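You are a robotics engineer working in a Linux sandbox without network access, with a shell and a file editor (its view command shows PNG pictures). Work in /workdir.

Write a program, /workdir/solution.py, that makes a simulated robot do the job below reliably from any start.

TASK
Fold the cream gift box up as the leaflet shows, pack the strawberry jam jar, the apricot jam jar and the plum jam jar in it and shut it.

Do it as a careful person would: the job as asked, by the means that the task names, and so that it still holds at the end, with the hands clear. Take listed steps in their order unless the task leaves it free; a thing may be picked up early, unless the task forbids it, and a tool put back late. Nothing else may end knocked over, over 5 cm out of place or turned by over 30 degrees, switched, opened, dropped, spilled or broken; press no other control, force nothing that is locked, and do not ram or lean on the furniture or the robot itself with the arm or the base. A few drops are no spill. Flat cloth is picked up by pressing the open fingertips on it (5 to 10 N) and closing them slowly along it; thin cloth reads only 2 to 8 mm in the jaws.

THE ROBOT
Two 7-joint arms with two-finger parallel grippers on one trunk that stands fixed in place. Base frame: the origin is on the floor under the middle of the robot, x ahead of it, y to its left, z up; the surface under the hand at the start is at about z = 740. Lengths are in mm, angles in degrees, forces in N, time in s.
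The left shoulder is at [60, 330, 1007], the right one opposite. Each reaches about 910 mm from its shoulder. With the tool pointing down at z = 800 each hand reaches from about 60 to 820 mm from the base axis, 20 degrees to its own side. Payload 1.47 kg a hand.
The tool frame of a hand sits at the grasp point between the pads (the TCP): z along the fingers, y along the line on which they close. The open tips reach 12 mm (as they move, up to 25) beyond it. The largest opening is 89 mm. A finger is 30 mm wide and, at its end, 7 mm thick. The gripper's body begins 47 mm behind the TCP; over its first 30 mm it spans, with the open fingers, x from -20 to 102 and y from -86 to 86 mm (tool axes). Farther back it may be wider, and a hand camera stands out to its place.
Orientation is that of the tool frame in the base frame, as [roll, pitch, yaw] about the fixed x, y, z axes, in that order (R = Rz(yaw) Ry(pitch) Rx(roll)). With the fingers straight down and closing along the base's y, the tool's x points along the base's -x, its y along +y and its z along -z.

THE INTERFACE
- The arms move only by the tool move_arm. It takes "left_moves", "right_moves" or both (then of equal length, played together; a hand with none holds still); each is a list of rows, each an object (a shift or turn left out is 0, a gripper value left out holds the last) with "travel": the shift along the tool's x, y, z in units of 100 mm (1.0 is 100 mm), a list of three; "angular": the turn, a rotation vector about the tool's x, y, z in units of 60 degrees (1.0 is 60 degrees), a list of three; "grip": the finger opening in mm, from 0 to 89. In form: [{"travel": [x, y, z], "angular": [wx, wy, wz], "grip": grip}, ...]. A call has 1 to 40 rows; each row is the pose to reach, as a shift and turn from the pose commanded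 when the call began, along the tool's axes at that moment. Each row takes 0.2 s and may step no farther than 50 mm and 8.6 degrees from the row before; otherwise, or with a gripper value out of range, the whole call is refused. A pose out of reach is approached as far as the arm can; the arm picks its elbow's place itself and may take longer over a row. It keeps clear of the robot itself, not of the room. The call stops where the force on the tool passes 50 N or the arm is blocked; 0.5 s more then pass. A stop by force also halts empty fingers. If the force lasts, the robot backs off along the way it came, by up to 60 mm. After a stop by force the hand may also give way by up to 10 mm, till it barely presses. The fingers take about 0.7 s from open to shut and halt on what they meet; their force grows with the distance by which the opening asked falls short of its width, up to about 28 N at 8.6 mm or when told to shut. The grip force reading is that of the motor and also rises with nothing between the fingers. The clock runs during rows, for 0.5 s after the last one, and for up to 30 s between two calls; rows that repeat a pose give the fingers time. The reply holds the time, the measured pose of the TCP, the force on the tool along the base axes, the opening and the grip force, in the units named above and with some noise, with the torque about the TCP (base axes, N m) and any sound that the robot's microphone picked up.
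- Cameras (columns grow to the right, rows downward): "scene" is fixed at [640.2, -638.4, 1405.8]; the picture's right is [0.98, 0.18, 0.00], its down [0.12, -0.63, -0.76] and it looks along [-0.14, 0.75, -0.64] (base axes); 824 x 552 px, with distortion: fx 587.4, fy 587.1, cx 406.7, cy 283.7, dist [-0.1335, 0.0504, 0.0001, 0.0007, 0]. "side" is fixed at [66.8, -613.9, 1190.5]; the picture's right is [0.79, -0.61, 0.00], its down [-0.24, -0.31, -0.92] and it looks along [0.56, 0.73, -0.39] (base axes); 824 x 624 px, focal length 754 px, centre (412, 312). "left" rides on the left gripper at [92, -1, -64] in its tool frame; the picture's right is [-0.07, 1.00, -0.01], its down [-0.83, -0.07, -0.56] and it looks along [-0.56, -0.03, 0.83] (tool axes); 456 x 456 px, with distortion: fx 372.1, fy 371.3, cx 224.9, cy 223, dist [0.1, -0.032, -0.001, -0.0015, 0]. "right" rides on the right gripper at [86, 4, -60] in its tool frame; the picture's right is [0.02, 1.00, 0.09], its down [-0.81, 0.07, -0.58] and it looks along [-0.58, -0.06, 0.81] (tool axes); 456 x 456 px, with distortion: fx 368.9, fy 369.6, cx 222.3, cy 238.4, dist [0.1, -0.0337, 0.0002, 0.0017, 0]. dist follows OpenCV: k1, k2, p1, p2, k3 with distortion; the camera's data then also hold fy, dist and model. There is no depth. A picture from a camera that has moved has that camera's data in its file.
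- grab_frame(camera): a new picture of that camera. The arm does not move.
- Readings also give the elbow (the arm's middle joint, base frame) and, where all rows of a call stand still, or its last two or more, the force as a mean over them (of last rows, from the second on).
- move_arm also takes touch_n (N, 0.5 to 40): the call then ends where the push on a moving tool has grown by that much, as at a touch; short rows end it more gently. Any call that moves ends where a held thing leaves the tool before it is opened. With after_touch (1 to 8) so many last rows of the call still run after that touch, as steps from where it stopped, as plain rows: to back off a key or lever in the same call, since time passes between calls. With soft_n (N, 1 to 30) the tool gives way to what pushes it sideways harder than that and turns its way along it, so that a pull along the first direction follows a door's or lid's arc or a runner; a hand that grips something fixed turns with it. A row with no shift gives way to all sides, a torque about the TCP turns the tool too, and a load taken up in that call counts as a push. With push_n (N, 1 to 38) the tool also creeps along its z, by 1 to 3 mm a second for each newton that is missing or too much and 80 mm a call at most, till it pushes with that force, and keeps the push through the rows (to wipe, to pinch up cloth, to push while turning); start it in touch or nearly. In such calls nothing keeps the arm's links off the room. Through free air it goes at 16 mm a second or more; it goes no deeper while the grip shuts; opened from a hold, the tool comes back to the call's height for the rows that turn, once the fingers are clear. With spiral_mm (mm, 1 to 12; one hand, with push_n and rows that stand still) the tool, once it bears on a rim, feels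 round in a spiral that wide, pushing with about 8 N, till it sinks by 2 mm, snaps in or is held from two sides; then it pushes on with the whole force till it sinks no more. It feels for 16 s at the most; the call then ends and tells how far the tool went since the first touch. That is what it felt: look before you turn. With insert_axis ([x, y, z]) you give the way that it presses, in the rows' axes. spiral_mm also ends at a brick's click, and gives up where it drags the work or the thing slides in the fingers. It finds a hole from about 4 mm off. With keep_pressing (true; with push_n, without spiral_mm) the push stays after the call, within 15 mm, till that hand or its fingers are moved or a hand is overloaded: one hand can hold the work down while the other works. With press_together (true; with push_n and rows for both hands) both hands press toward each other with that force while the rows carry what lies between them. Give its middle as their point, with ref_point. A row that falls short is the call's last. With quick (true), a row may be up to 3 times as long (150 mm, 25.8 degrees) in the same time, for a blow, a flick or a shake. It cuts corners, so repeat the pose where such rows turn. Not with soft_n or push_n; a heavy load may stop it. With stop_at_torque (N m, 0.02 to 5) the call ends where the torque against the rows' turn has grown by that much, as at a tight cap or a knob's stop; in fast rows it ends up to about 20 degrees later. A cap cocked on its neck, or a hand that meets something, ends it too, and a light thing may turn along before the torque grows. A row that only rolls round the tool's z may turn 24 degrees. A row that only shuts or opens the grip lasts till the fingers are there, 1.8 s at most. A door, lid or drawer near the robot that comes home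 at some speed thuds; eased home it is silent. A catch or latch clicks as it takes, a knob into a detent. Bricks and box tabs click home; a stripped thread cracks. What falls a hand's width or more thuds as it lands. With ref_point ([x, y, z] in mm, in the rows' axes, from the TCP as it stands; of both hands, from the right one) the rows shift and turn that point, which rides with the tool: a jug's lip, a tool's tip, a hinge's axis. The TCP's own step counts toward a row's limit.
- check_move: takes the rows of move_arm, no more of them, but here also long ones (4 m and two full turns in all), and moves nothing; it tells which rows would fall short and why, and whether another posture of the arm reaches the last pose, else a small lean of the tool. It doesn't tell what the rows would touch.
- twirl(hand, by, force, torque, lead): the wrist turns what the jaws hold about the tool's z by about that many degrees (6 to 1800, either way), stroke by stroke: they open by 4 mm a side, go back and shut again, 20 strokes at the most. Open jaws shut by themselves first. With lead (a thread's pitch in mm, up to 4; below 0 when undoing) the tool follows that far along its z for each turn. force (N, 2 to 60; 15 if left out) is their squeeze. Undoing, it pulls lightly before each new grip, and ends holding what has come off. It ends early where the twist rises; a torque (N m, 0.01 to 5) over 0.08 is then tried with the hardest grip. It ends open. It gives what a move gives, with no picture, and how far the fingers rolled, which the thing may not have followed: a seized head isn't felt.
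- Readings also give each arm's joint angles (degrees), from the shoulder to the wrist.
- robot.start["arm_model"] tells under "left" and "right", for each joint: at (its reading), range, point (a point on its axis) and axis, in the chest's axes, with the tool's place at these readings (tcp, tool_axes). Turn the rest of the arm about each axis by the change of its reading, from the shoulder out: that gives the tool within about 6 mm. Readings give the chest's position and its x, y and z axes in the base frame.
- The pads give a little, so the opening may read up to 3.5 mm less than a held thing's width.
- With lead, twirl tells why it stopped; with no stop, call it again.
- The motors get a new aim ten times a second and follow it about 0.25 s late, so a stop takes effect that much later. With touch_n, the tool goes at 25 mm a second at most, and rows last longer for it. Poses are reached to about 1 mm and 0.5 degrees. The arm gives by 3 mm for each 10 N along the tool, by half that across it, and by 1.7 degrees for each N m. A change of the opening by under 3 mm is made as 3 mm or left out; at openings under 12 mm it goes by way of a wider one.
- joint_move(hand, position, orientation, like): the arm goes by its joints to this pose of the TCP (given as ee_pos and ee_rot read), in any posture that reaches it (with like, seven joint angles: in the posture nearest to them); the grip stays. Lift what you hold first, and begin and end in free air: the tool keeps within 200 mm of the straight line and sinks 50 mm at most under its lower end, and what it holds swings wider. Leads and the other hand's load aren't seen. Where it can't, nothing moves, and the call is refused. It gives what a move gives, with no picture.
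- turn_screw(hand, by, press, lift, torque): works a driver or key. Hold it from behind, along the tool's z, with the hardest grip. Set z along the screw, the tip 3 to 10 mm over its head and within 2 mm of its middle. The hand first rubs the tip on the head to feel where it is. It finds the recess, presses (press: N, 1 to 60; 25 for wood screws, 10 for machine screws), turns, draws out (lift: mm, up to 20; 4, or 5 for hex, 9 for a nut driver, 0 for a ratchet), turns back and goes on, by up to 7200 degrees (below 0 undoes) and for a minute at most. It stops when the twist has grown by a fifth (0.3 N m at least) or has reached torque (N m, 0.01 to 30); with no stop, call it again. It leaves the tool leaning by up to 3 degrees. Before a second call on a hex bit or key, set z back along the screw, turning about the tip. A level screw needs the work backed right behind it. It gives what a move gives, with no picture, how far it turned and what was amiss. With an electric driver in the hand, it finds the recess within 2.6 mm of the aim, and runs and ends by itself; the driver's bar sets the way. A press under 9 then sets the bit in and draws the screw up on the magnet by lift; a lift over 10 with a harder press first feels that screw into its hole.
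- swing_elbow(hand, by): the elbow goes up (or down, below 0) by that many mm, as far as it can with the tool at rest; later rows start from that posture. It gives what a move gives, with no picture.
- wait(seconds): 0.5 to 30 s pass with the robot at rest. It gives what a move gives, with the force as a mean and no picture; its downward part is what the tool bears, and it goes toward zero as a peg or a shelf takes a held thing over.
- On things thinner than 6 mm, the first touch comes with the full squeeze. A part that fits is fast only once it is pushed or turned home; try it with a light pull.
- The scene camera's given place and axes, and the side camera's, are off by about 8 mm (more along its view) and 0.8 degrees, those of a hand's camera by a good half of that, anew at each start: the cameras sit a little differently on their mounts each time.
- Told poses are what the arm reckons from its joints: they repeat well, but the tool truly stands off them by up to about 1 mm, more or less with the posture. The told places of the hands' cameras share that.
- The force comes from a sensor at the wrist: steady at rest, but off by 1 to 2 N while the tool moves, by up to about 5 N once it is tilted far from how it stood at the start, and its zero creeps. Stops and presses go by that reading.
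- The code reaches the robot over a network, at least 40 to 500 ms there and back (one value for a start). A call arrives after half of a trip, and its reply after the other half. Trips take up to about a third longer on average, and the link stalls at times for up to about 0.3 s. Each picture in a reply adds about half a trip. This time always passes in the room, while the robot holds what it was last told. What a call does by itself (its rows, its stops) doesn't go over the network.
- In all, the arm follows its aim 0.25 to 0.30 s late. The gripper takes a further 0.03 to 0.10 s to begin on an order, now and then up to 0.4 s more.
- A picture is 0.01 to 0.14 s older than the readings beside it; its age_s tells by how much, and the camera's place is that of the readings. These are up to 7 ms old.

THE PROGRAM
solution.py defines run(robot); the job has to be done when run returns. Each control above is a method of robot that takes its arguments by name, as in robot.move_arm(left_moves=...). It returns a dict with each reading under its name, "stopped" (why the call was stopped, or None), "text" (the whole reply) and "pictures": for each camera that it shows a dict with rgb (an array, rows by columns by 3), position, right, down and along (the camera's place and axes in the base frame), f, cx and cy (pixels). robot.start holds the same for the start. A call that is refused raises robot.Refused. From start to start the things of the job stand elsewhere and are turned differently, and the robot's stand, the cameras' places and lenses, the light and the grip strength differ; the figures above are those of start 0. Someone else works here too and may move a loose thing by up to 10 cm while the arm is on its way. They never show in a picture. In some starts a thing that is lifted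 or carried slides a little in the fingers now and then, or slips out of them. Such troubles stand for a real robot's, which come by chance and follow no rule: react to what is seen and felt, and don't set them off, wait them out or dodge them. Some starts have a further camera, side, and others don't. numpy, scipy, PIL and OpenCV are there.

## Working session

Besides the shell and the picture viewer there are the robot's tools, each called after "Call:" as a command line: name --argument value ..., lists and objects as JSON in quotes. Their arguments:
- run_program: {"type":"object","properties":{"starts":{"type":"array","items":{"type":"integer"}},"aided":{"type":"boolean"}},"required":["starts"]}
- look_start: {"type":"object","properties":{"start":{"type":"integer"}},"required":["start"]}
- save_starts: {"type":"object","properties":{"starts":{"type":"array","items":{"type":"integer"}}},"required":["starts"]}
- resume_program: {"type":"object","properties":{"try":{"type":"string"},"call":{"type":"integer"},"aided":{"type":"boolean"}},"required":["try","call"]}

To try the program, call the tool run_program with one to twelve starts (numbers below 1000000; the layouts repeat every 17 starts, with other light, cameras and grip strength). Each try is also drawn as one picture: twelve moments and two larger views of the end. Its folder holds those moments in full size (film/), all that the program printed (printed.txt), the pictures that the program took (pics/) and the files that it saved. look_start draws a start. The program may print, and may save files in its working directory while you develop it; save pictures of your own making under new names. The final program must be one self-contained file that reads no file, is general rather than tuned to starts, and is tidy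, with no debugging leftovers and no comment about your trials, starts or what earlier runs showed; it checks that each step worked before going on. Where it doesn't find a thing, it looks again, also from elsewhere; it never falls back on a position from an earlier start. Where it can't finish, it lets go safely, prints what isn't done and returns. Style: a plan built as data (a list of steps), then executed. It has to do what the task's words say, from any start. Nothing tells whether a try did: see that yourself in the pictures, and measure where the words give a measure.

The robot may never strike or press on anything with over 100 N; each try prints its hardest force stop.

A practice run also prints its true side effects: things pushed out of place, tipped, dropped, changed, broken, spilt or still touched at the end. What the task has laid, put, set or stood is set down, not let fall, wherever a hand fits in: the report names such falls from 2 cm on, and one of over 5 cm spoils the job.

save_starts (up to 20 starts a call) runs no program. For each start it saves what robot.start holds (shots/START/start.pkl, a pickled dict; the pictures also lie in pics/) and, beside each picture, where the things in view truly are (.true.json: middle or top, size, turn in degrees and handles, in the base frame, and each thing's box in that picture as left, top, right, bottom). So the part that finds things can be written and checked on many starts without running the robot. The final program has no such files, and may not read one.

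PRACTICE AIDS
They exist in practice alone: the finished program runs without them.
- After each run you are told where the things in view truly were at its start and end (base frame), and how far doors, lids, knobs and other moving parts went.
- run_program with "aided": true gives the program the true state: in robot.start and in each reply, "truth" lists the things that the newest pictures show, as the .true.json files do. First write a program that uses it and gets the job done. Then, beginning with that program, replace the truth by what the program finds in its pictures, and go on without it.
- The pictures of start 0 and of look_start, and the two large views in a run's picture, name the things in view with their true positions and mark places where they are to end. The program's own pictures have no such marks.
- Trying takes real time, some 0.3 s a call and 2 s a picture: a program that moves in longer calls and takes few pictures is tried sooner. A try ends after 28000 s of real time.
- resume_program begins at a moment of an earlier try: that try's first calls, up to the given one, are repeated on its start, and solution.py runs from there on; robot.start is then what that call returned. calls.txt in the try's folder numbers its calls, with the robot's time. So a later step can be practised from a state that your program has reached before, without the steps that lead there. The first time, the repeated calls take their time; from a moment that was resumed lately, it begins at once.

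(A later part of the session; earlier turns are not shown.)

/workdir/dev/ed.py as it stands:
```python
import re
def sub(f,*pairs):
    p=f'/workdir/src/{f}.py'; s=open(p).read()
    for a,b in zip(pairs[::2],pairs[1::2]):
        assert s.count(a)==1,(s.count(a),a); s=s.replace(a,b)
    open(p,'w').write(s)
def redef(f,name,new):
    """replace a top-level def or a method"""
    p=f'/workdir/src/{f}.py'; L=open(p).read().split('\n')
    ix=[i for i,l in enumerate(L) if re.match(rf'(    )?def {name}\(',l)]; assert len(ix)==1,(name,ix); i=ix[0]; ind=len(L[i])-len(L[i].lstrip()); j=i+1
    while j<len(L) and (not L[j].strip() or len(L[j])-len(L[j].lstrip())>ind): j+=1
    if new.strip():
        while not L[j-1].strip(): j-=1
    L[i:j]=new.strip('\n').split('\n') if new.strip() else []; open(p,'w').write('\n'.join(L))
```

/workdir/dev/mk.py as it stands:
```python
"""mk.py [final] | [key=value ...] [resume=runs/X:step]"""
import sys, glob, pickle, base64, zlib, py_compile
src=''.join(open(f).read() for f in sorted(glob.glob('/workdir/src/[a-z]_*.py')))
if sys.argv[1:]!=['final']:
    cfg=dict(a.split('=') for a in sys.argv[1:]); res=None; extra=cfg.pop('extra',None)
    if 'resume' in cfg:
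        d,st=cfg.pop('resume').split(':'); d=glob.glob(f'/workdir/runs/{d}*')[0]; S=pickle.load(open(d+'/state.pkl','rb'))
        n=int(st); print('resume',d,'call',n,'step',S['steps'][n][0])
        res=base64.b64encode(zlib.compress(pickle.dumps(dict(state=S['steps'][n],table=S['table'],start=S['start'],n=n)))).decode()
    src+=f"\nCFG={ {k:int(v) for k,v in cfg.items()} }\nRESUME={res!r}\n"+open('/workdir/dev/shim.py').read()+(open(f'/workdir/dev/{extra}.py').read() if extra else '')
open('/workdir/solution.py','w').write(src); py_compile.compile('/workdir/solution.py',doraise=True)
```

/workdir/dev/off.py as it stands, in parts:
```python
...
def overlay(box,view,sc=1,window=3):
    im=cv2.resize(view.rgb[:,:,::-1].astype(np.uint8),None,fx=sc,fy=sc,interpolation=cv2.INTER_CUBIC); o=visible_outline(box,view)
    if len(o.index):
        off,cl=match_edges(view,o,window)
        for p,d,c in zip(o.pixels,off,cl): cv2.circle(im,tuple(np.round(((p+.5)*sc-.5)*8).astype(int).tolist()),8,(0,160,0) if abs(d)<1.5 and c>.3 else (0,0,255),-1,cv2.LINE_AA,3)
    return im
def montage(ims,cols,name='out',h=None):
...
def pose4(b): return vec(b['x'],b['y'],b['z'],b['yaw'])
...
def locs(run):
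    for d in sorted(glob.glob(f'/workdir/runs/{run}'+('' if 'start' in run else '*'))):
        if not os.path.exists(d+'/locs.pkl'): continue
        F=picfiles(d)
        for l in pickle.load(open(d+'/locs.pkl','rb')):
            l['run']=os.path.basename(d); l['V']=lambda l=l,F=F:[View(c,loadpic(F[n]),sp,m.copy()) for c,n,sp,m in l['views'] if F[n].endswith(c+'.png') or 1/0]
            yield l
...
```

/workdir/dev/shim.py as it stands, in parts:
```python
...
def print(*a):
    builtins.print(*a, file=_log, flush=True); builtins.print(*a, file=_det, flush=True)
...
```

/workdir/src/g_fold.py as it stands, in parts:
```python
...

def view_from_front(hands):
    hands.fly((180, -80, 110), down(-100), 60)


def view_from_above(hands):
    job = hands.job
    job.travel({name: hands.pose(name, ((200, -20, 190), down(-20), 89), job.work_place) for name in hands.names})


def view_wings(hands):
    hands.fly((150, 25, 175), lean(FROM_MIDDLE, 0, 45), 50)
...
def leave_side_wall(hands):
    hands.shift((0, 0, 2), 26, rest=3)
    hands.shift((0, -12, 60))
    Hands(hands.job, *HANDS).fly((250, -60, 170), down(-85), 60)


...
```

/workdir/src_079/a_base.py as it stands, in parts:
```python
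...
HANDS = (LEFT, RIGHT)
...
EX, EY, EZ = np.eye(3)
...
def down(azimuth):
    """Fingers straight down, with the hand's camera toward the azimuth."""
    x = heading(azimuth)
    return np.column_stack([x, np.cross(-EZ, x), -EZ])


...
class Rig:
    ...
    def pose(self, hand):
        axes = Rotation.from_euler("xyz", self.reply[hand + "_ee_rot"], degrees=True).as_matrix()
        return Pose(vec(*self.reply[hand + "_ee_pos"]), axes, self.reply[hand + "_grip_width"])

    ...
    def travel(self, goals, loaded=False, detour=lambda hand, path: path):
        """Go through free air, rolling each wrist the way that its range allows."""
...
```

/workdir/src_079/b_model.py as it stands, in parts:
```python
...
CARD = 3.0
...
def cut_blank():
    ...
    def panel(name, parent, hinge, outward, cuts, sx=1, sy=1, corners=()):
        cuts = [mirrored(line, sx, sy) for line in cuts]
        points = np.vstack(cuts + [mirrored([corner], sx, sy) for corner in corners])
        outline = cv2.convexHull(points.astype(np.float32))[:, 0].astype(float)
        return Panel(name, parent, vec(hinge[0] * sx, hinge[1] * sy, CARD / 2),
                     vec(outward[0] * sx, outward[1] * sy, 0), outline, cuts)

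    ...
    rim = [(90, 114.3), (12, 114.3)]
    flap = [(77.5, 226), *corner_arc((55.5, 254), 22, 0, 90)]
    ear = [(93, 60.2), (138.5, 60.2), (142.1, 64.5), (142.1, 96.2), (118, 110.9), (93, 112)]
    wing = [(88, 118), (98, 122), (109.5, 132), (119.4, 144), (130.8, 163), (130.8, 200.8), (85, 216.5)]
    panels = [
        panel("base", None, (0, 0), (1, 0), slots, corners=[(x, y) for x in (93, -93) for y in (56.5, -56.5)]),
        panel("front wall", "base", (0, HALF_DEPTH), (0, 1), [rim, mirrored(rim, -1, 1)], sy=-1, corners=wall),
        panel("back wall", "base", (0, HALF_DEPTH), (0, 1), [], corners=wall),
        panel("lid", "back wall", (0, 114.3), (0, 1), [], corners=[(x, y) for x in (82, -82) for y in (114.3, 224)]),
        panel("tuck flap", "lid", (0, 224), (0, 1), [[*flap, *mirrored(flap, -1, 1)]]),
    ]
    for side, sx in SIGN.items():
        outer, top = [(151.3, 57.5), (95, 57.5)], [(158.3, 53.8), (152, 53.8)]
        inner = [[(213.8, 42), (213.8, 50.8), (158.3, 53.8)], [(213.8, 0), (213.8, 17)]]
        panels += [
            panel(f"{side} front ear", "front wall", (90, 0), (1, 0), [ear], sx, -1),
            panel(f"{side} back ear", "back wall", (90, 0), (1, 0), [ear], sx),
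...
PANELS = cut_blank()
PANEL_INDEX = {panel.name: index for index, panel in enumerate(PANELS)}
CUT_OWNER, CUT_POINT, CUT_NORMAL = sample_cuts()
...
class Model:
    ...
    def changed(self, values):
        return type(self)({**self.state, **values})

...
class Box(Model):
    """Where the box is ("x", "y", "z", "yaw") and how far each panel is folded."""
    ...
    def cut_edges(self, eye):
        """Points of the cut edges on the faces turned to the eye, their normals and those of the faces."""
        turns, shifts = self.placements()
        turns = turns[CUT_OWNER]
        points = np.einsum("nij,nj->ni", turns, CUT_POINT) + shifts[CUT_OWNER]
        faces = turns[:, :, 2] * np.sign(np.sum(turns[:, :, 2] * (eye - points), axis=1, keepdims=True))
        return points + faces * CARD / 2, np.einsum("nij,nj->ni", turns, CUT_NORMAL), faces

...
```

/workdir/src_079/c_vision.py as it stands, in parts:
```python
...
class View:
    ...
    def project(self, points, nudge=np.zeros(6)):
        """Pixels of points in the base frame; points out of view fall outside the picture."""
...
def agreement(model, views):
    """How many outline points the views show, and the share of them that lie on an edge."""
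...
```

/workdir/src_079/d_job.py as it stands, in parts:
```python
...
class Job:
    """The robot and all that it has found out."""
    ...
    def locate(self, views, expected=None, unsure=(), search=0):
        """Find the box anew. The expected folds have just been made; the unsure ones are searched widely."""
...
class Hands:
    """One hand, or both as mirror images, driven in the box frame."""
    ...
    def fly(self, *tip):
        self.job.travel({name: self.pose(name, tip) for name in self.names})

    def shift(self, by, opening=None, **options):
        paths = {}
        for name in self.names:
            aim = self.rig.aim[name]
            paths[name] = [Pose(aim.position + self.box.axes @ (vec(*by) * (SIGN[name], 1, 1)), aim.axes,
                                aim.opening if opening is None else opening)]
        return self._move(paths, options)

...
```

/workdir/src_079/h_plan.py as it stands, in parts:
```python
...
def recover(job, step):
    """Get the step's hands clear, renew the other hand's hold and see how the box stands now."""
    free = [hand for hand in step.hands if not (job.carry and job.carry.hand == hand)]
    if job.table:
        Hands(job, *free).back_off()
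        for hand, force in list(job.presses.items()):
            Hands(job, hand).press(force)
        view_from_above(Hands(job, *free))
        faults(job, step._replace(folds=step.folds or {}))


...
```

```bash
cd /workdir && for s in 26 28 29; do echo == $s; sed -n '/^35 /,$p' runs/079_start$s/log.txt | cut -c1-150; done; cat dev/off.py dev/t24.py; ls runs/079_start26/pics | tail -3
```

```text
== 26
35 [673] t=1035 bend the tuck flap
 loc 588 0.80 err[-1.4 -0.7 0.7 -0.1] l=1(-1) tf=50(52)
36 [686] t=1060 shut the lid
 loc 277 0.64 err[-0.4 1.5 0.7 0.3] l=84(90) tf=84(89)
 loc 271 0.67 err[-0.8 0.8 0.7 0.4] l=85(90)
   SETBACK the lid stands at 85 degrees
Could not shut the lid: the lid stands at 85 degrees.
 loc 273 0.65 err[-0.9 0.6 0.7 0.4] l=84(90)
34 [720] t=1119 back the box
 loc 271 0.63 err[-1.9 0.5 0.7 0. ] l=85(90)
35 [728] t=1128 bend the tuck flap
 loc 336 0.45 err[-1.9 0.4 0.7 0.1] l=36(90) tf=55(89)
36 [733] t=1131 shut the lid
 loc 297 0.62 err[-1.1 1. 0.7 0.1] l=82(91)
 loc 273 0.58 err[-1.3 0.6 0.7 0.2] l=84(91)
   SETBACK the lid stands at 84 degrees
Could not shut the lid: the lid stands at 84 degrees.
 loc 284 0.57 err[-1.3 0.5 0.7 0.2] l=83(91)
34 [768] t=1205 back the box
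 loc 279 0.53 err[-1.1 0.1 0.7 0.1] l=82(91)
35 [776] t=1217 bend the tuck flap
 loc 288 0.44 err[-1.3 -0.1 0.7 0.2] l=52(91) tf=78(88)
36 [781] t=1222 shut the lid
 loc 186 0.67 err[-1. 0.5 0.7 -0.2] l=92(91)
37 [802] t=1274 take the hands away
 loc 319 0.61 err[-0.8 -0.7 0.7 -0.3] l=81(91) tf=83(88)
 loc 315 0.64 err[-0.8 0. 0.7 -0.2] l=87(91) tf=80(88)
The box is folded, packed and shut.
END
== 28
35 [626] t=881 bend the tuck flap
 loc 561 0.74 err[0.3 0.2 0.8 0.3] l=1(-1) tf=50(52)
36 [639] t=902 shut the lid
 loc 333 0.49 err[-0.3 4.5 0.8 0.4] l=58(91)
 loc 203 0.65 err[ 1.4 -0.4 0.8 -1. ] l=91(91)
37 [666] t=963 take the hands away
 loc 245 0.63 err[ 1.2 -1. 0.8 -0.8] l=91(91)
The box is folded, packed and shut.
END
== 29
35 [638] t=927 bend the tuck flap
 loc 648 0.79 err[-0.2 0.1 0.3 -0.1] l=-0(-1) tf=51(52)
36 [651] t=951 shut the lid
 loc 255 0.61 err[-0.2 2.3 0.3 -0.1] l=63(92) tf=102(88)
 loc 167 0.64 err[-0.4 1.7 0.3 -0.3] l=91(92)
37 [678] t=998 take the hands away
 loc 268 0.49 err[-0.2 1. 0.3 -0.3] l=81(92)
 loc 266 0.70 err[-0.2 0.8 0.3 -0.3] l=89(92) tf=81(88)
The box is folded, packed and shut.
END
"""offline helpers"""
import glob, json, pickle, time, sys, os
src=''.join(open(f).read() for f in sorted(glob.glob('/workdir/src/[a-z]_*.py')))
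exec(compile(src,'all','exec'))
np.set_printoptions(precision=2,suppress=True,linewidth=200)
def loadpic(f):
    d=json.load(open(f[:-4]+'.json')); d['rgb']=cv2.imread(f)[:,:,::-1].copy(); return d
class FakeRobot:
    def __init__(s,start): s.start=start
def startof(i): return pickle.load(open(f'/workdir/shots/{i}/start.pkl','rb'))
def truthof(i):
    T={}
    for f in glob.glob(f'/workdir/shots/{i}/pics/*.true.json'):
        d=json.load(open(f)); d=d['things'] if isinstance(d,dict) else d
        for t in d: T[t['name']]=t
    return T
def truebox(T):
    t=T['cream gift box']; ys=[]
    for k,o in (('front wall',180),('back wall',0),('right outer wall',90),('left outer wall',-90),('lid',0)):
        if 'cream gift box '+k in T:
            a=T['cream gift box '+k]['axis']; ys.append(t['yaw']+wrap(azimuth_of(a)+o-t['yaw']))
    s=dict(x=t['centre'][0],y=t['centre'][1],z=(sum(t['foot_top_z'])+t['centre'][2])/3-1.5,yaw=np.mean(ys+[t['yaw']]))
    s.update({k[15:]:v['now'] for k,v in T.items() if 'now' in v and k.startswith('cream')}); return Box(s)
def survey46(i):
    st=startof(i); rig=Rig(FakeRobot(st),st); mounts={c:np.zeros(6) for c in ('left','right','scene','side')}; V=[]
    poses=((340,200,180),(470,190,90),(480,190,0),(330,330,-90)); k=0
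    for f in sorted(glob.glob(f'/workdir/runs/046_start{i}/pics/*.png')):
        c=f[:-4].split('_')[-1]
        if '000_' in f: rig.reply=st
        else:
            x,y,az=poses[min(3,k//2)]; k+=1; r=dict(st)
            for h in HANDS:
                p,R=vec(x,-SIGN[h]*y,1060),down(az*SIGN[h]); r[h+'_ee_pos']=p; r[h+'_ee_rot']=Rotation.from_matrix(R).as_euler('xyz',degrees=True); r[h+'_joint angles']=rig.arms[h].inverse(p,R)
            rig.reply=r
        V.append(View(c,loadpic(f),robot_spheres(rig,c),mounts[c]))
    return V,mounts
def overlay(box,view,sc=1,window=3):
    im=cv2.resize(view.rgb[:,:,::-1].astype(np.uint8),None,fx=sc,fy=sc,interpolation=cv2.INTER_CUBIC); o=visible_outline(box,view)
    if len(o.index):
        off,cl=match_edges(view,o,window)
        for p,d,c in zip(o.pixels,off,cl): cv2.circle(im,tuple(np.round(((p+.5)*sc-.5)*8).astype(int).tolist()),8,(0,160,0) if abs(d)<1.5 and c>.3 else (0,0,255),-1,cv2.LINE_AA,3)
    return im
def montage(ims,cols,name='out',h=None):
    if h: ims=[cv2.resize(i,None,fx=h/i.shape[0],fy=h/i.shape[0],interpolation=cv2.INTER_AREA) for i in ims]
    rows=[ims[i:i+cols] for i in range(0,len(ims),cols)]
    W=max(sum(i.shape[1] for i in r) for r in rows); M=np.zeros((sum(max(i.shape[0] for i in r) for r in rows),W,3),np.uint8); y=0
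    for r in rows:
        x=0
        for i in r: M[y:y+i.shape[0],x:x+i.shape[1]]=i; x+=i.shape[1]
        y+=max(i.shape[0] for i in r)
    cv2.imwrite(f'/workdir/dev/v/{name}.png',M)
def pose4(b): return vec(b['x'],b['y'],b['z'],b['yaw'])
def startviews(i):
    st=startof(i); rig=Rig(FakeRobot(st),st); M={c:np.zeros(6) for c in st['pictures']}
    return [View(c,p,robot_spheres(rig,c),M[c]) for c,p in st['pictures'].items()],M
def picfiles(run):
    calls=[int(l.split()[0]) for l in open(run+'/calls.txt') if 'grab_frame' in l]
    fs=sorted(glob.glob(run+'/pics/*.png'),key=lambda f:int(os.path.basename(f).split('_')[0]))
    return dict(zip(calls[::-1],fs[::-1]))
def locs(run):
    for d in sorted(glob.glob(f'/workdir/runs/{run}'+('' if 'start' in run else '*'))):
        if not os.path.exists(d+'/locs.pkl'): continue
        F=picfiles(d)
        for l in pickle.load(open(d+'/locs.pkl','rb')):
            l['run']=os.path.basename(d); l['V']=lambda l=l,F=F:[View(c,loadpic(F[n]),sp,m.copy()) for c,n,sp,m in l['views'] if F[n].endswith(c+'.png') or 1/0]
            yield l
def views_of(run,a,b,mounts=None):
    d=glob.glob(f'/workdir/runs/{run}')[0]; S=pickle.load(open(d+'/state.pkl','rb')); F=picfiles(d); st={**startof(0),**S['start']}; rig=Rig(FakeRobot(st),st); V=[]
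    if mounts is None: mounts=S['steps'][max(n for n in S['steps'] if n<=a or n==min(S['steps']))][1]['mounts']
    for n in sorted(F):
        if a<=n<=b:
            t=[x for x in S['trace'] if x[0]<n][-1][1]; rig.reply={f'{h}_{k}':v for h in HANDS for k,v in zip(('joint angles','elbow','ee_pos','ee_rot','grip_width'),t[h])}
            c=F[n][:-4].split('_')[-1]; V.append(View(c,loadpic(F[n]),robot_spheres(rig,c),mounts[c]))
    return V,mounts,rig
def survey_off(run):
    V,M,rig=views_of(run,0,22); guess=Box({"x": 520, "y": -60, "z": 740, "yaw": 0})
    box = search_place(search_place(guess, V[:8], 372, 180, 12), V, 24, 6, 4)
    for c in M: aim_camera(box,V,c)
    return fit(box, V, {"x": 20, "y": 20, "z": 10, "yaw": 5}, M, (14, 10, 8, 5, 3, 2, 2, 2)),V,M,rig
from off import *
np.set_printoptions(precision=1)
for r in sys.argv[1:]:
  for l in locs(r):
    if not l['truth'] or 'slide' in l['step']: continue
    V=l['V'](); g=Box(l['got']); a=agreement(g,V)
    e0=pose4(g)-pose4(Box(l['truth']))
    if a[1]>0.65 and np.abs(e0[:2]).max()<2.5: continue
    job=Job.__new__(Job); job.box=Box(l['prior']); t0=time.time(); job.locate(V,l['expected'],l['unsure']); e=pose4(job.box)-pose4(Box(l['truth']))
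    if max(np.abs(e0[:2]).max(),np.abs(e[:2]).max())>2.5: print(l['run'][4:],l['step'][:22],a[0],round(a[1],2),e0[[0,1,3]],'->',round(agreement(job.box,V)[1],2),e[[0,1,3]])
859_left.png
860_side.json
860_side.png
```

```bash
cd /workdir/dev && cat > t26.py <<'EOF'
from off import *
run,word,k=sys.argv[1],sys.argv[2],int(sys.argv[3])
l=[l for l in locs(run) if word in l['step']][k]
V=l['V'](); t=Box(l['got']).changed({k:v for k,v in l['truth'].items() if k not in('z','x','y','yaw')}).changed({'lid':90.5,'tuck flap':89})
ims=[]
for v in V:
    im=overlay(t,v,2); c=(v.project(t.origin+30*EZ)*2).astype(int); r=456 if v.camera in HANDS else 200
    if v.camera not in HANDS: im=im[max(0,c[1]-r):c[1]+r,max(0,c[0]-r):c[0]+r]
    ims.append(im)
montage(ims,2,h=560)
EOF
python3 t26.py 079_start26 shut 0
```

```text
(no output)
```

View /workdir/dev/v/out.png

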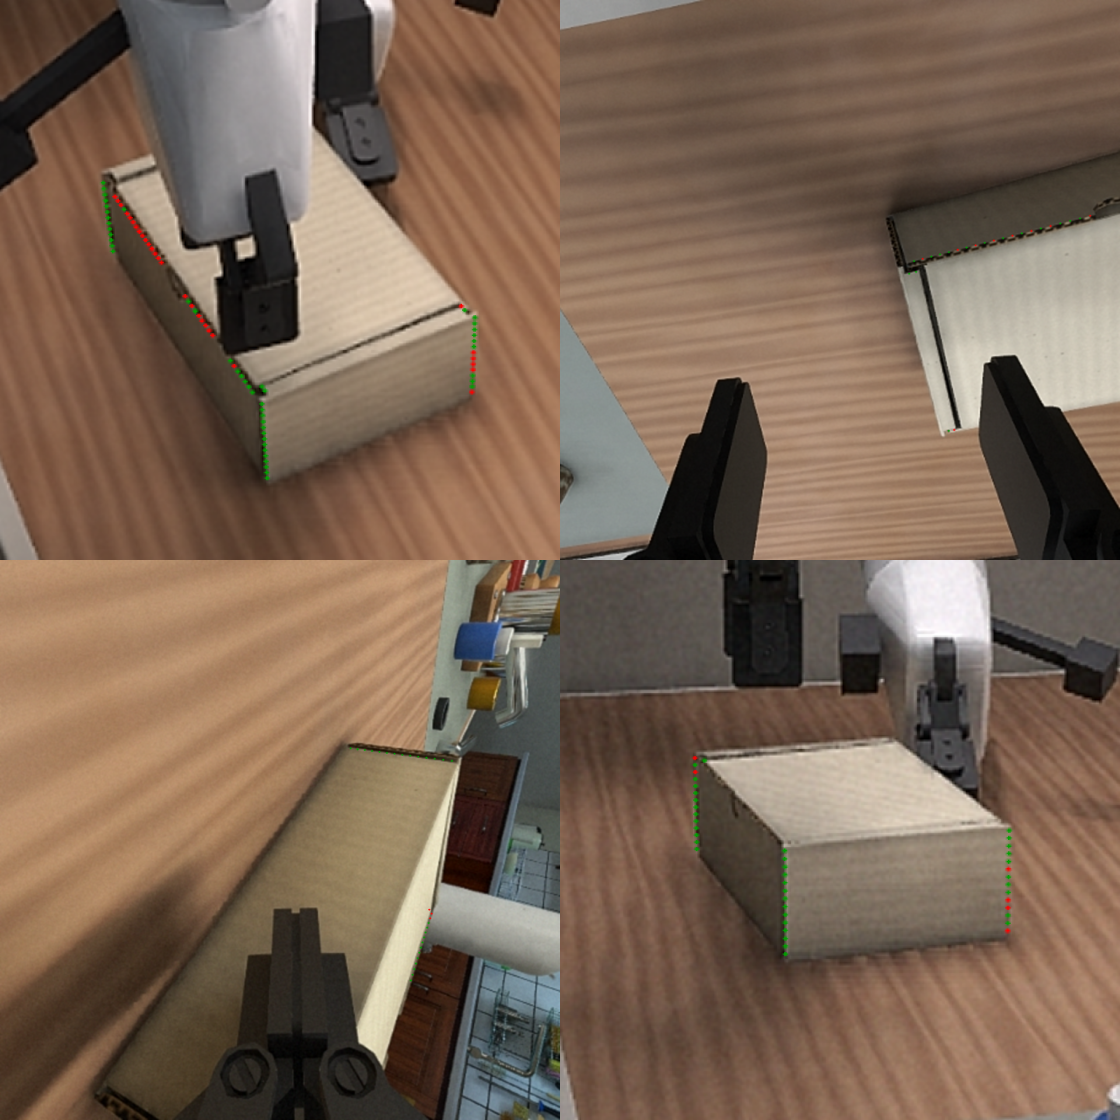

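```bash
cd /workdir && python3 - <<'EOF'
import sys; sys.path.insert(0,'/workdir/dev')
from ed import *
sub('b_model','''        panel("lid", "back wall", (0, 114.3), (0, 1), [], corners=[(x, y) for x in (82, -82) for y in (114.3, 224)]),''',
'''        panel("lid", "back wall", (0, 114.3), (0, 1), [[(83, 114.3), (83, 225), (-83, 225), (-83, 114.3)]]),''',
'''        """Points of the cut edges on the faces turned to the eye, their normals and those of the faces."""''',
'''        """Points of the cut edges on the faces turned to the eye, their normals and those of the faces.

        The lid's edges are creases, which show only from outside and once they are folded.
        """''',
'''        return points + faces * CARD / 2,''',
'''        folded = all(self[panel.name] > 35 for panel in PANELS if panel.parent == "lid")
        on_lid = CUT_OWNER == PANEL_INDEX["lid"]
        faces[on_lid] = -turns[on_lid, :, 2] * folded
        return points + faces * CARD / 2,''')
EOF
cd dev; cat > t27.py <<'EOF'
from off import *
from multiprocessing import Pool
np.set_printoptions(precision=1)
L=[l for r in sys.argv[1:] for l in locs(r) if any(w in l['step'] for w in ('back the','tuck flap','shut the','hands away')) and l['truth']]
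def f(i):
    l=L[i]
    try: V=l['V']()
    except Exception: return None
    g=Box(l['got']); t=l['truth']
    job=Job.__new__(Job); job.box=Box(l['prior']); job.locate(V,l['expected'],l['unsure']); b=job.box
    e0=pose4(g)-pose4(Box(t)); e=pose4(b)-pose4(Box(t)); tl=t.get('lid',np.nan); tf=t.get('tuck flap',np.nan)
    bad0=abs(g['lid']-tl)>3.5 or np.abs(e0[:2]).max()>2.5; bad=abs(b['lid']-tl)>3.5 or np.abs(e[:2]).max()>2.5
    a=agreement(b,V)
    return bad0,bad,f"{l['run']} {l['step'][:14]} true {tl:.0f}/{tf:.0f} was {g['lid']:.0f}/{g['tuck flap']:.0f} {e0[[0,1,3]]} now {b['lid']:.0f}/{b['tuck flap']:.0f} {e[[0,1,3]]} {a[0]} {a[1]:.2f}", (tl,b['lid'],a[1]), abs(g['lid']-b['lid'])>5
with Pool(6) as p: R=[r for r in p.map(f,range(len(L))) if r]
for r in R:
    if r[1] or r[4] and not r[0]: print(r[2])
print(len(R),'bad before',sum(r[0] for r in R),'now',sum(r[1] for r in R))
S=np.array([r[3] for r in R if r[3][0]>86]); print('shut: err',np.percentile(S[:,1]-S[:,0],[0,10,50,90,100]),'agree',np.percentile(S[:,2]*100,[0,10,50,100]))
EOF
nproc; OMP_NUM_THREADS=1 OPENBLAS_NUM_THREADS=1 python3 t27.py 069 07
```

```text
2
069_start10 shut the lid true 51/49 was 54/45 [ 0.5  0.8 -0.1] now 54/45 [ 0.4  0.8 -0.1] 533 0.80
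069_start10 shut the lid true 51/49 was 54/45 [ 0.5  0.9 -0.1] now 54/45 [ 0.5  0.9 -0.1] 534 0.79
069_start10 shut the lid true 51/50 was 55/46 [1.6 0.8 0. ] now 55/46 [1.6 0.8 0. ] 536 0.81
069_start10 shut the lid true 51/50 was 55/46 [1.6 0.9 0. ] now 55/46 [1.6 0.9 0. ] 536 0.81
069_start10 shut the lid true 52/50 was 55/46 [1.  0.9 0. ] now 55/46 [1.  0.9 0. ] 536 0.80
069_start12 bend the tuck  true 24/1 was 7/42 [-67.5  -0.7  -1.9] now 7/41 [-67.5  -0.6  -1.9] 711 0.27
069_start12 back the box true 24/1 was 6/44 [-53.3  60.2  -1.6] now 10/32 [-17.9   0.1  -0.2] 555 0.40
069_start12 shut the lid true 24/1 was 90/89 [-51.8  69.6  -2.9] now 81/93 [-55.4  60.4   0.8] 411 0.32
069_start12 take the hands true 24/1 was 66/67 [-55.   74.7  -2.1] now 88/88 [-56.7  75.1  -1.2] 439 0.27
069_start12 take the hands true 24/1 was 90/64 [-55.9  72.   -1.4] now 81/63 [-53.7  69.7  -2.8] 496 0.27
069_start9 bend the tuck  true 23/1 was 5/59 [-69.6  -0.6  -1.4] now 5/59 [-69.6  -0.6  -1.4] 765 0.29
069_start9 back the box true 23/1 was 8/52 [-0.3  0.3 -0.2] now 6/57 [-45.2  59.    7. ] 636 0.32
078_start10 take the hands true 91/88 was 88/89 [115.   21.   -0.4] now 88/88 [115.   20.6  -0.4] 330 0.41
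079_start26 back the box true 91/88 was 82/84 [-1.1  0.1  0.1] now 89/86 [-3.  -0.9  1.1] 420 0.63
079_start26 bend the tuck  true 91/88 was 52/78 [-1.3 -0.1  0.2] now 89/86 [-2.7 -0.8  0.9] 420 0.62
079_start28 shut the lid true 91/88 was 91/89 [ 1.4 -0.4 -1. ] now 92/89 [-0.6  3.8  0. ] 419 0.70
112 bad before 35 now 16
shut: err [-2.9 -1.5  1.7  2.3  2.7] agree [40.8 62.5 77.9 89.7]
```

```bash
cd /workdir && for s in 19 29; do echo == $s; sed -n '/^27 /,/^32 /p' runs/079_start$s/log.txt | cut -c1-150; done; cat src/f_jars.py; cd dev; sed -i "s/\.changed({'lid':90.5,'tuck flap':89})//; s/if k not in('z','x','y','yaw')/if k not in('z',)/" t26.py; python3 t26.py 079_start29 third -1
```

```text
== 19
27 [422] t=796 pack the first jar
 loc 312 0.65 err[ 0.5 0.7 0.6 -0.1] 
 loc 326 0.60 err[ 0.3 0.2 0.6 -0.1] 
28 [451] t=839 pack the second jar
 loc 313 0.60 err[ 0.7 1.1 0.6 -0.1] 
 loc 326 0.58 err[ 0.4 0.2 0.6 -0.1] 
29 [486] t=889 pack the third jar
 loc 314 0.55 err[2.6 5.9 0.6 0.2] 
 loc 330 0.62 err[3.2 7. 0.6 0.3] 
30 [515] t=933 turn the box into reach
 loc 332 0.64 err[3.7 7.9 0.6 0.4] 
31 [520] t=938 bend the lid's wings
 loc 425 0.65 err[-0.9 0.8 0.6 -0.1] llw=55(51) rlw=49(45)
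32 [533] t=962 fold the right wing in
== 29
27 [460] t=705 pack the first jar
 loc 168 0.42 err[-1.1 -2.1 0.3 0.2] l=-10(-1)
 loc 176 0.42 err[-0.9 -1.1 0.3 0.6] l=-9(-1)
28 [498] t=752 pack the second jar
 loc 168 0.41 err[-1. -2. 0.3 0.2] l=-9(-1)
 loc 175 0.43 err[-0.7 -0.7 0.3 0.4] l=-9(-1)
29 [533] t=796 pack the third jar
 loc 158 0.39 err[-1. -1.8 0.3 0.2] l=-7(-1)
 loc 157 0.53 err[ 4.7 4.9 0.3 -2. ] 
30 [570] t=839 turn the box into reach
 loc 157 0.53 err[ 4.8 5. 0.3 -2. ] 
31 [575] t=843 bend the lid's wings
 loc 375 0.69 err[-0.4 -0.1 0.3 0. ] llw=48(48) rlw=55(46)
32 [598] t=874 fold the right wing in


# ---------------------------------------------------------------- steps: the jars

GRIP_DEPTH = 13
CARRY_HEIGHT = 18

Grip = namedtuple("Grip", "reach lean roll turns")
Grip.__doc__ = "A way to hold a jar: how far it reaches, and from which sides, counted round from the shoulder's."
PACKING_GRIP = Grip(745, 20, 0, range(25, 326, 5))
STRETCHED_GRIP = Grip(820, 37, 180, [*range(-60, -14, 5), *range(15, 61, 5)])


class Carry:
    """One jar on its way from the table to another place."""

    def __init__(self, job, jar):
        self.job, self.rig, self.jar = job, job.rig, jar
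        self.hand = RIGHT if job.work_place.from_base(jar.origin)[0] > 0 else LEFT
        if np.linalg.norm((jar.origin - job.rig.arms[self.hand].shoulder)[:2]) > STRETCHED_GRIP.reach + 35:
            self.hand = job.nearer_hand(jar.origin)
        self.arm, self.width, self.grip = job.rig.arms[self.hand], jar["width"], PACKING_GRIP

    def distance(self, points):
        return np.linalg.norm((points - self.arm.shoulder)[..., :2], axis=-1)

    def prepare_for(self, lid):
        if self.distance(lid) > self.grip.reach:
            self.grip = STRETCHED_GRIP

    def free_spot(self, room, reach):
        """The best spot near the jar to stand it, by the room that it leaves there."""
        table, spots = self.job.table, level_grid(self.jar.origin, 400, 8).reshape(-1, 3)
        others = cKDTree([other.origin for other in self.job.jars + self.job.packed if other is not self.jar])
        distance = self.distance(spots)
        lacking = [45 - room(spots), 100 - table.clearance(spots), 50 - table.depth(spots), 85 - others.query(spots)[0],
                   distance - reach, (distance - PACKING_GRIP.reach + 25) / 4, 420 - distance]
        cost = excess(np.transpose(lacking)) + np.linalg.norm(spots - self.jar.origin, axis=1)
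        return spots[cost.argmin()].astype(float)

    def pose(self, lid, azimuth, height, opening):
        """The hand at a height above its grip on a jar with its lid at that place."""
        point, axes = lid + (height - GRIP_DEPTH) * EZ, lean(down(azimuth + self.grip.roll), azimuth, self.grip.lean)
        return self.arm.reaching(Pose(point - (finger_reach(self.width) - 3) * axes[:, 2], axes, opening), point)

    def best_azimuth(self, lid):
        """The side from which the fingers miss the other jars and the arm stands well."""
        job = self.job
        if job.rolled and self.grip is PACKING_GRIP and np.all(np.abs(job.box.from_base(lid))[:2] < (160, 90)):
            return job.box["yaw"] - 90
        others = cKDTree([jar.origin for jar in job.jars + job.packed if jar is not self.jar])

        def azimuth(turn):
            return azimuth_of(self.arm.shoulder - lid) - SIGN[self.hand] * turn

        def cost(turn):
            back = sind(self.grip.lean) * heading(azimuth(turn))
            fingers = [lid + side * heading(azimuth(turn) + 90) + up * back for side in (36, -36) for up in (0, 20)]
            wrist = lid + HAND_LENGTH * back
            lacking = vec(4 * (48 - others.query(fingers)[0].min()), self.distance(wrist) - EASY_REACH,
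                          (400 - self.distance(wrist)) / 3, 70 - job.table.clearance(wrist))
            return excess(lacking) + abs(turn - 45) / 4

        return azimuth(min(self.grip.turns, key=cost))

    def go(self, poses, **options):
        """Follow the poses. With touch_n, returns whether something was touched."""
        stopped = self.rig.move({self.hand: poses}, loaded=self.job.carry is self, **options)
        self.check_hold()
        if stopped and "touch_n" not in options:
            raise Setback(stopped)
        return bool(stopped)

    def bring(self, lid, azimuth):
        try:
            self.job.travel({self.hand: self.pose(lid, azimuth, CARRY_HEIGHT, 0)}, self.jar)
        finally:
            self.check_hold()

    def update(self, jar):
        self.job.jars[self.job.jars.index(self.jar)] = self.jar = jar

    def holds(self):
        return self.rig.pose(self.hand).opening > 0.75 * self.width

    def approach(self):
        """Come down over the jar, looking at each height whether it still stands there."""
        heights = [150, 40]
        for _ in range(9):
            self.prepare_for(self.jar.origin)
            azimuth, high = self.best_azimuth(self.jar.origin), heights[0] > 200
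            self.job.travel({self.hand: self.pose(self.jar.origin, azimuth, heights[0], self.width + 20)})
            seen = self.job.find_jar_again(self.jar, self.job.look(None if high else [self.hand]))
            if seen is None and not high:
                heights = [260, 150, 40] if heights[0] == 150 else [150, 40]
                continue
            seen = seen or self.search()
            moved = np.linalg.norm(seen.origin - self.jar.origin)
            self.update(seen)
            heights = heights[1:] if moved < 12 else [150, 40]
            if not heights:
                return azimuth
        raise Setback("a jar does not stay in view")

    def search(self):
        views = []
        for stops in SURVEYS:
            views += self.job.look_around(stops)
            seen = self.job.find_jar_again(self.jar, views, TABLE_REACH)
            if seen:
                return seen
        raise Setback("a jar is no longer to be seen")

    def pick(self):
        azimuth, lid = self.approach(), self.jar.origin
        self.go([self.pose(lid, azimuth, 27, self.width + 20)])
        blocked = self.go([self.pose(lid, azimuth, 0, self.width + 20)], step=5, touch_n=6)
        if not blocked:
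            self.go([self.pose(lid, azimuth, 0, 0)])
        if blocked or not self.holds():
            raise Setback("the fingers missed the jar")
        self.width, self.job.carry = self.rig.pose(self.hand).opening + 1.3, self
        self.go([self.pose(lid, azimuth, height, 0) for height in (8, CARRY_HEIGHT)], step=20)

    def check_hold(self):
        if self.job.carry is self and not self.holds():
            x, y, _ = self.rig.pose(self.hand).position
            self.update(self.jar.changed({"x": x, "y": y}))
            self.job.carry = None
            raise Setback("the jar slipped out of the fingers")

    def set_down(self, lid, azimuth):
        self.go([self.pose(lid, azimuth, 12, 0)], step=20, rest=1)
        self.go([self.pose(lid, azimuth, -6, 0)], step=2, touch_n=2)
        self.job.carry = None
        self.update(self.jar.changed(dict(zip("xyz", lid))))
        self.go([self.rig.aim[self.hand]._replace(opening=self.width + 6)], rest=1)
        self.go([self.pose(lid, azimuth, 30, self.width + 6)], step=15)

    def set_aside(self, lid):
        azimuth = self.best_azimuth(lid)
        self.bring(lid, azimuth)
        self.set_down(lid, azimuth)
        self.go([self.pose(lid, azimuth, 170, self.width + 6)])

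    def set_in_box(self, spot):
        """Bring the jar low over the table to the box's side, see where the box is and lift the jar over the wall."""
        job, side = self.job, SIGN[self.hand]
        gate, turned_in = job.box.to_base((210 * side, -5, JAR_HEIGHT)), job.box["yaw"] - 90 - 40 * side
        self.bring(gate, turned_in)
        job.locate(job.look())
        self.check_hold()
        lid, azimuth = job.box.to_base((*spot, self.jar["z"] - job.box["z"] + CARD)), job.box["yaw"] - 90
        wall, before = job.box.to_base((125 * side, -12, JAR_HEIGHT)), lid - 15 * job.box.axes[:, 1]
        self.go([self.pose(gate, turned_in, 45, 0), self.pose(wall, azimuth - 10 * side, 76, 0),
                 self.pose(before, azimuth, 73, 0), self.pose(lid, azimuth, 50, 0)], step=30)
        self.set_down(lid, azimuth)
        job.jars.remove(self.jar)
        job.packed.append(self.jar)
        opening, away = self.width + 6, job.box.to_base((170 * side, -12, JAR_HEIGHT))
        self.go([self.pose(before, azimuth, 60, opening)])
        job.travel({self.hand: self.pose(away, azimuth - 25 * side, 75, opening)})


def clear_jars(hands):
    """Set aside the jars that stand in the way."""
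    job = hands.job

    def room(points):
        return room_to_spare(job, points)

    for _ in range(5):
        spare = room(np.array([jar.origin for jar in job.jars]))
        if spare.min() > 25 and not job.carry:
            return
        carry = job.carry or Carry(job, job.jars[spare.argmin()])
        if not job.carry:
            carry.prepare_for(carry.free_spot(room, STRETCHED_GRIP.reach))
            carry.pick()
        carry.set_aside(carry.free_spot(room, carry.grip.reach))


def pack_jar(hands, spot):
    """Stand the nearest jar in the box. One that takes a stretch to reach is brought nearer first."""
    job = hands.job
    for _ in range(3):
        if not job.carry:
            Carry(job, min(job.jars, key=lambda jar: np.linalg.norm(jar.origin - job.box.origin))).pick()
        if job.carry.grip is PACKING_GRIP:
            job.carry.set_in_box(spot)
            return
        walls = cKDTree(job.box.surface()[:, :2])
        job.carry.set_aside(job.carry.free_spot(lambda points: walls.query(points[:, :2])[0] - 50, EASY_REACH + 10))
    raise Setback("the jar stays out of reach")
```

View /workdir/dev/v/out.png

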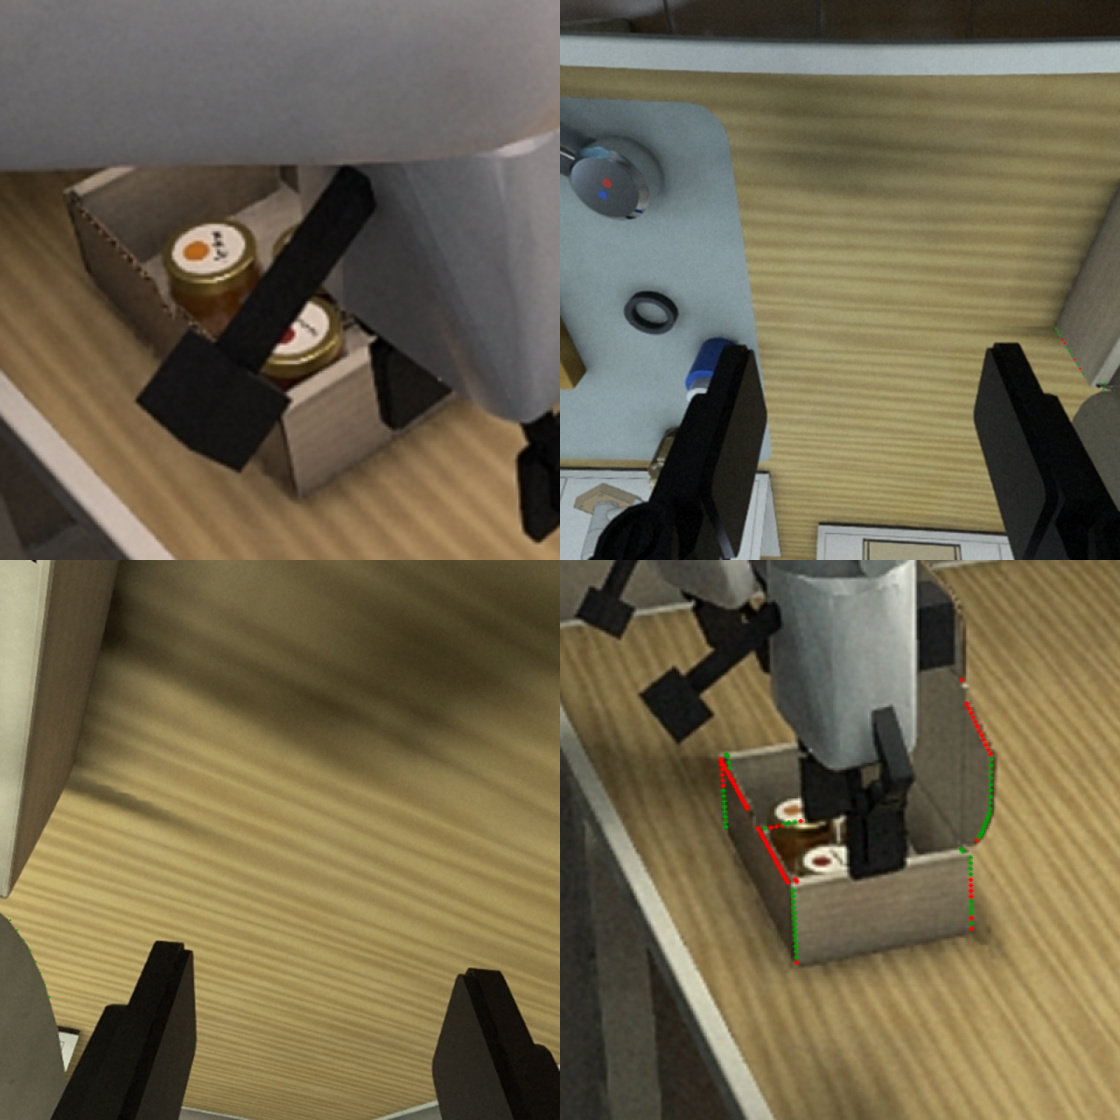

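```bash
cd /workdir && python3 - <<'EOF'
import sys; sys.path.insert(0,'/workdir/dev')
from ed import *
sub('g_fold','''def view_from_above(hands):
    job = hands.job
    job.travel({name: hands.pose(name, ((200, -20, 190), down(-20), 89), job.work_place) for name in hands.names})


''','',
'''    Hands(hands.job, *HANDS).fly((250, -60, 170), down(-85), 60)
''','''    view_from_front(hands)
    Hands(hands.job, *HANDS).view_from_above()
''')
sub('d_job','''    def shift(self, by''','''    def view_from_above(self):
        over_work = (205, -25, 190), down(-20), 89
        self.job.travel({name: self.pose(name, over_work, self.job.work_place) for name in self.names})

    def shift(self, by''')
sub('h_plan','''        view_from_above(hands)''','''        hands.view_from_above()''','''view_from_above(Hands(job, *free))''','''Hands(job, *free).view_from_above()''')
sub('f_jars','''azimuth - 25 * side, 75, opening)})
''','''azimuth - 25 * side, 75, opening)})
        Hands(job, self.hand).view_from_above()
''')
EOF
grep -n "view_from_above" src/*.py; python3 dev/mk.py; python3 dev/names.py | grep -v "unused local"; awk 'length>120' src/*.py | wc -l
```

```text
src/d_job.py:174:    def view_from_above(self):
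src/f_jars.py:163:        Hands(job, self.hand).view_from_above()
src/g_fold.py:69:    Hands(hands.job, *HANDS).view_from_above()
src/h_plan.py:89:        hands.view_from_above()
src/h_plan.py:102:        Hands(job, *free).view_from_above()
unused {'crease_wing'}
unused methods []
long lines [948, 1818]
14
```

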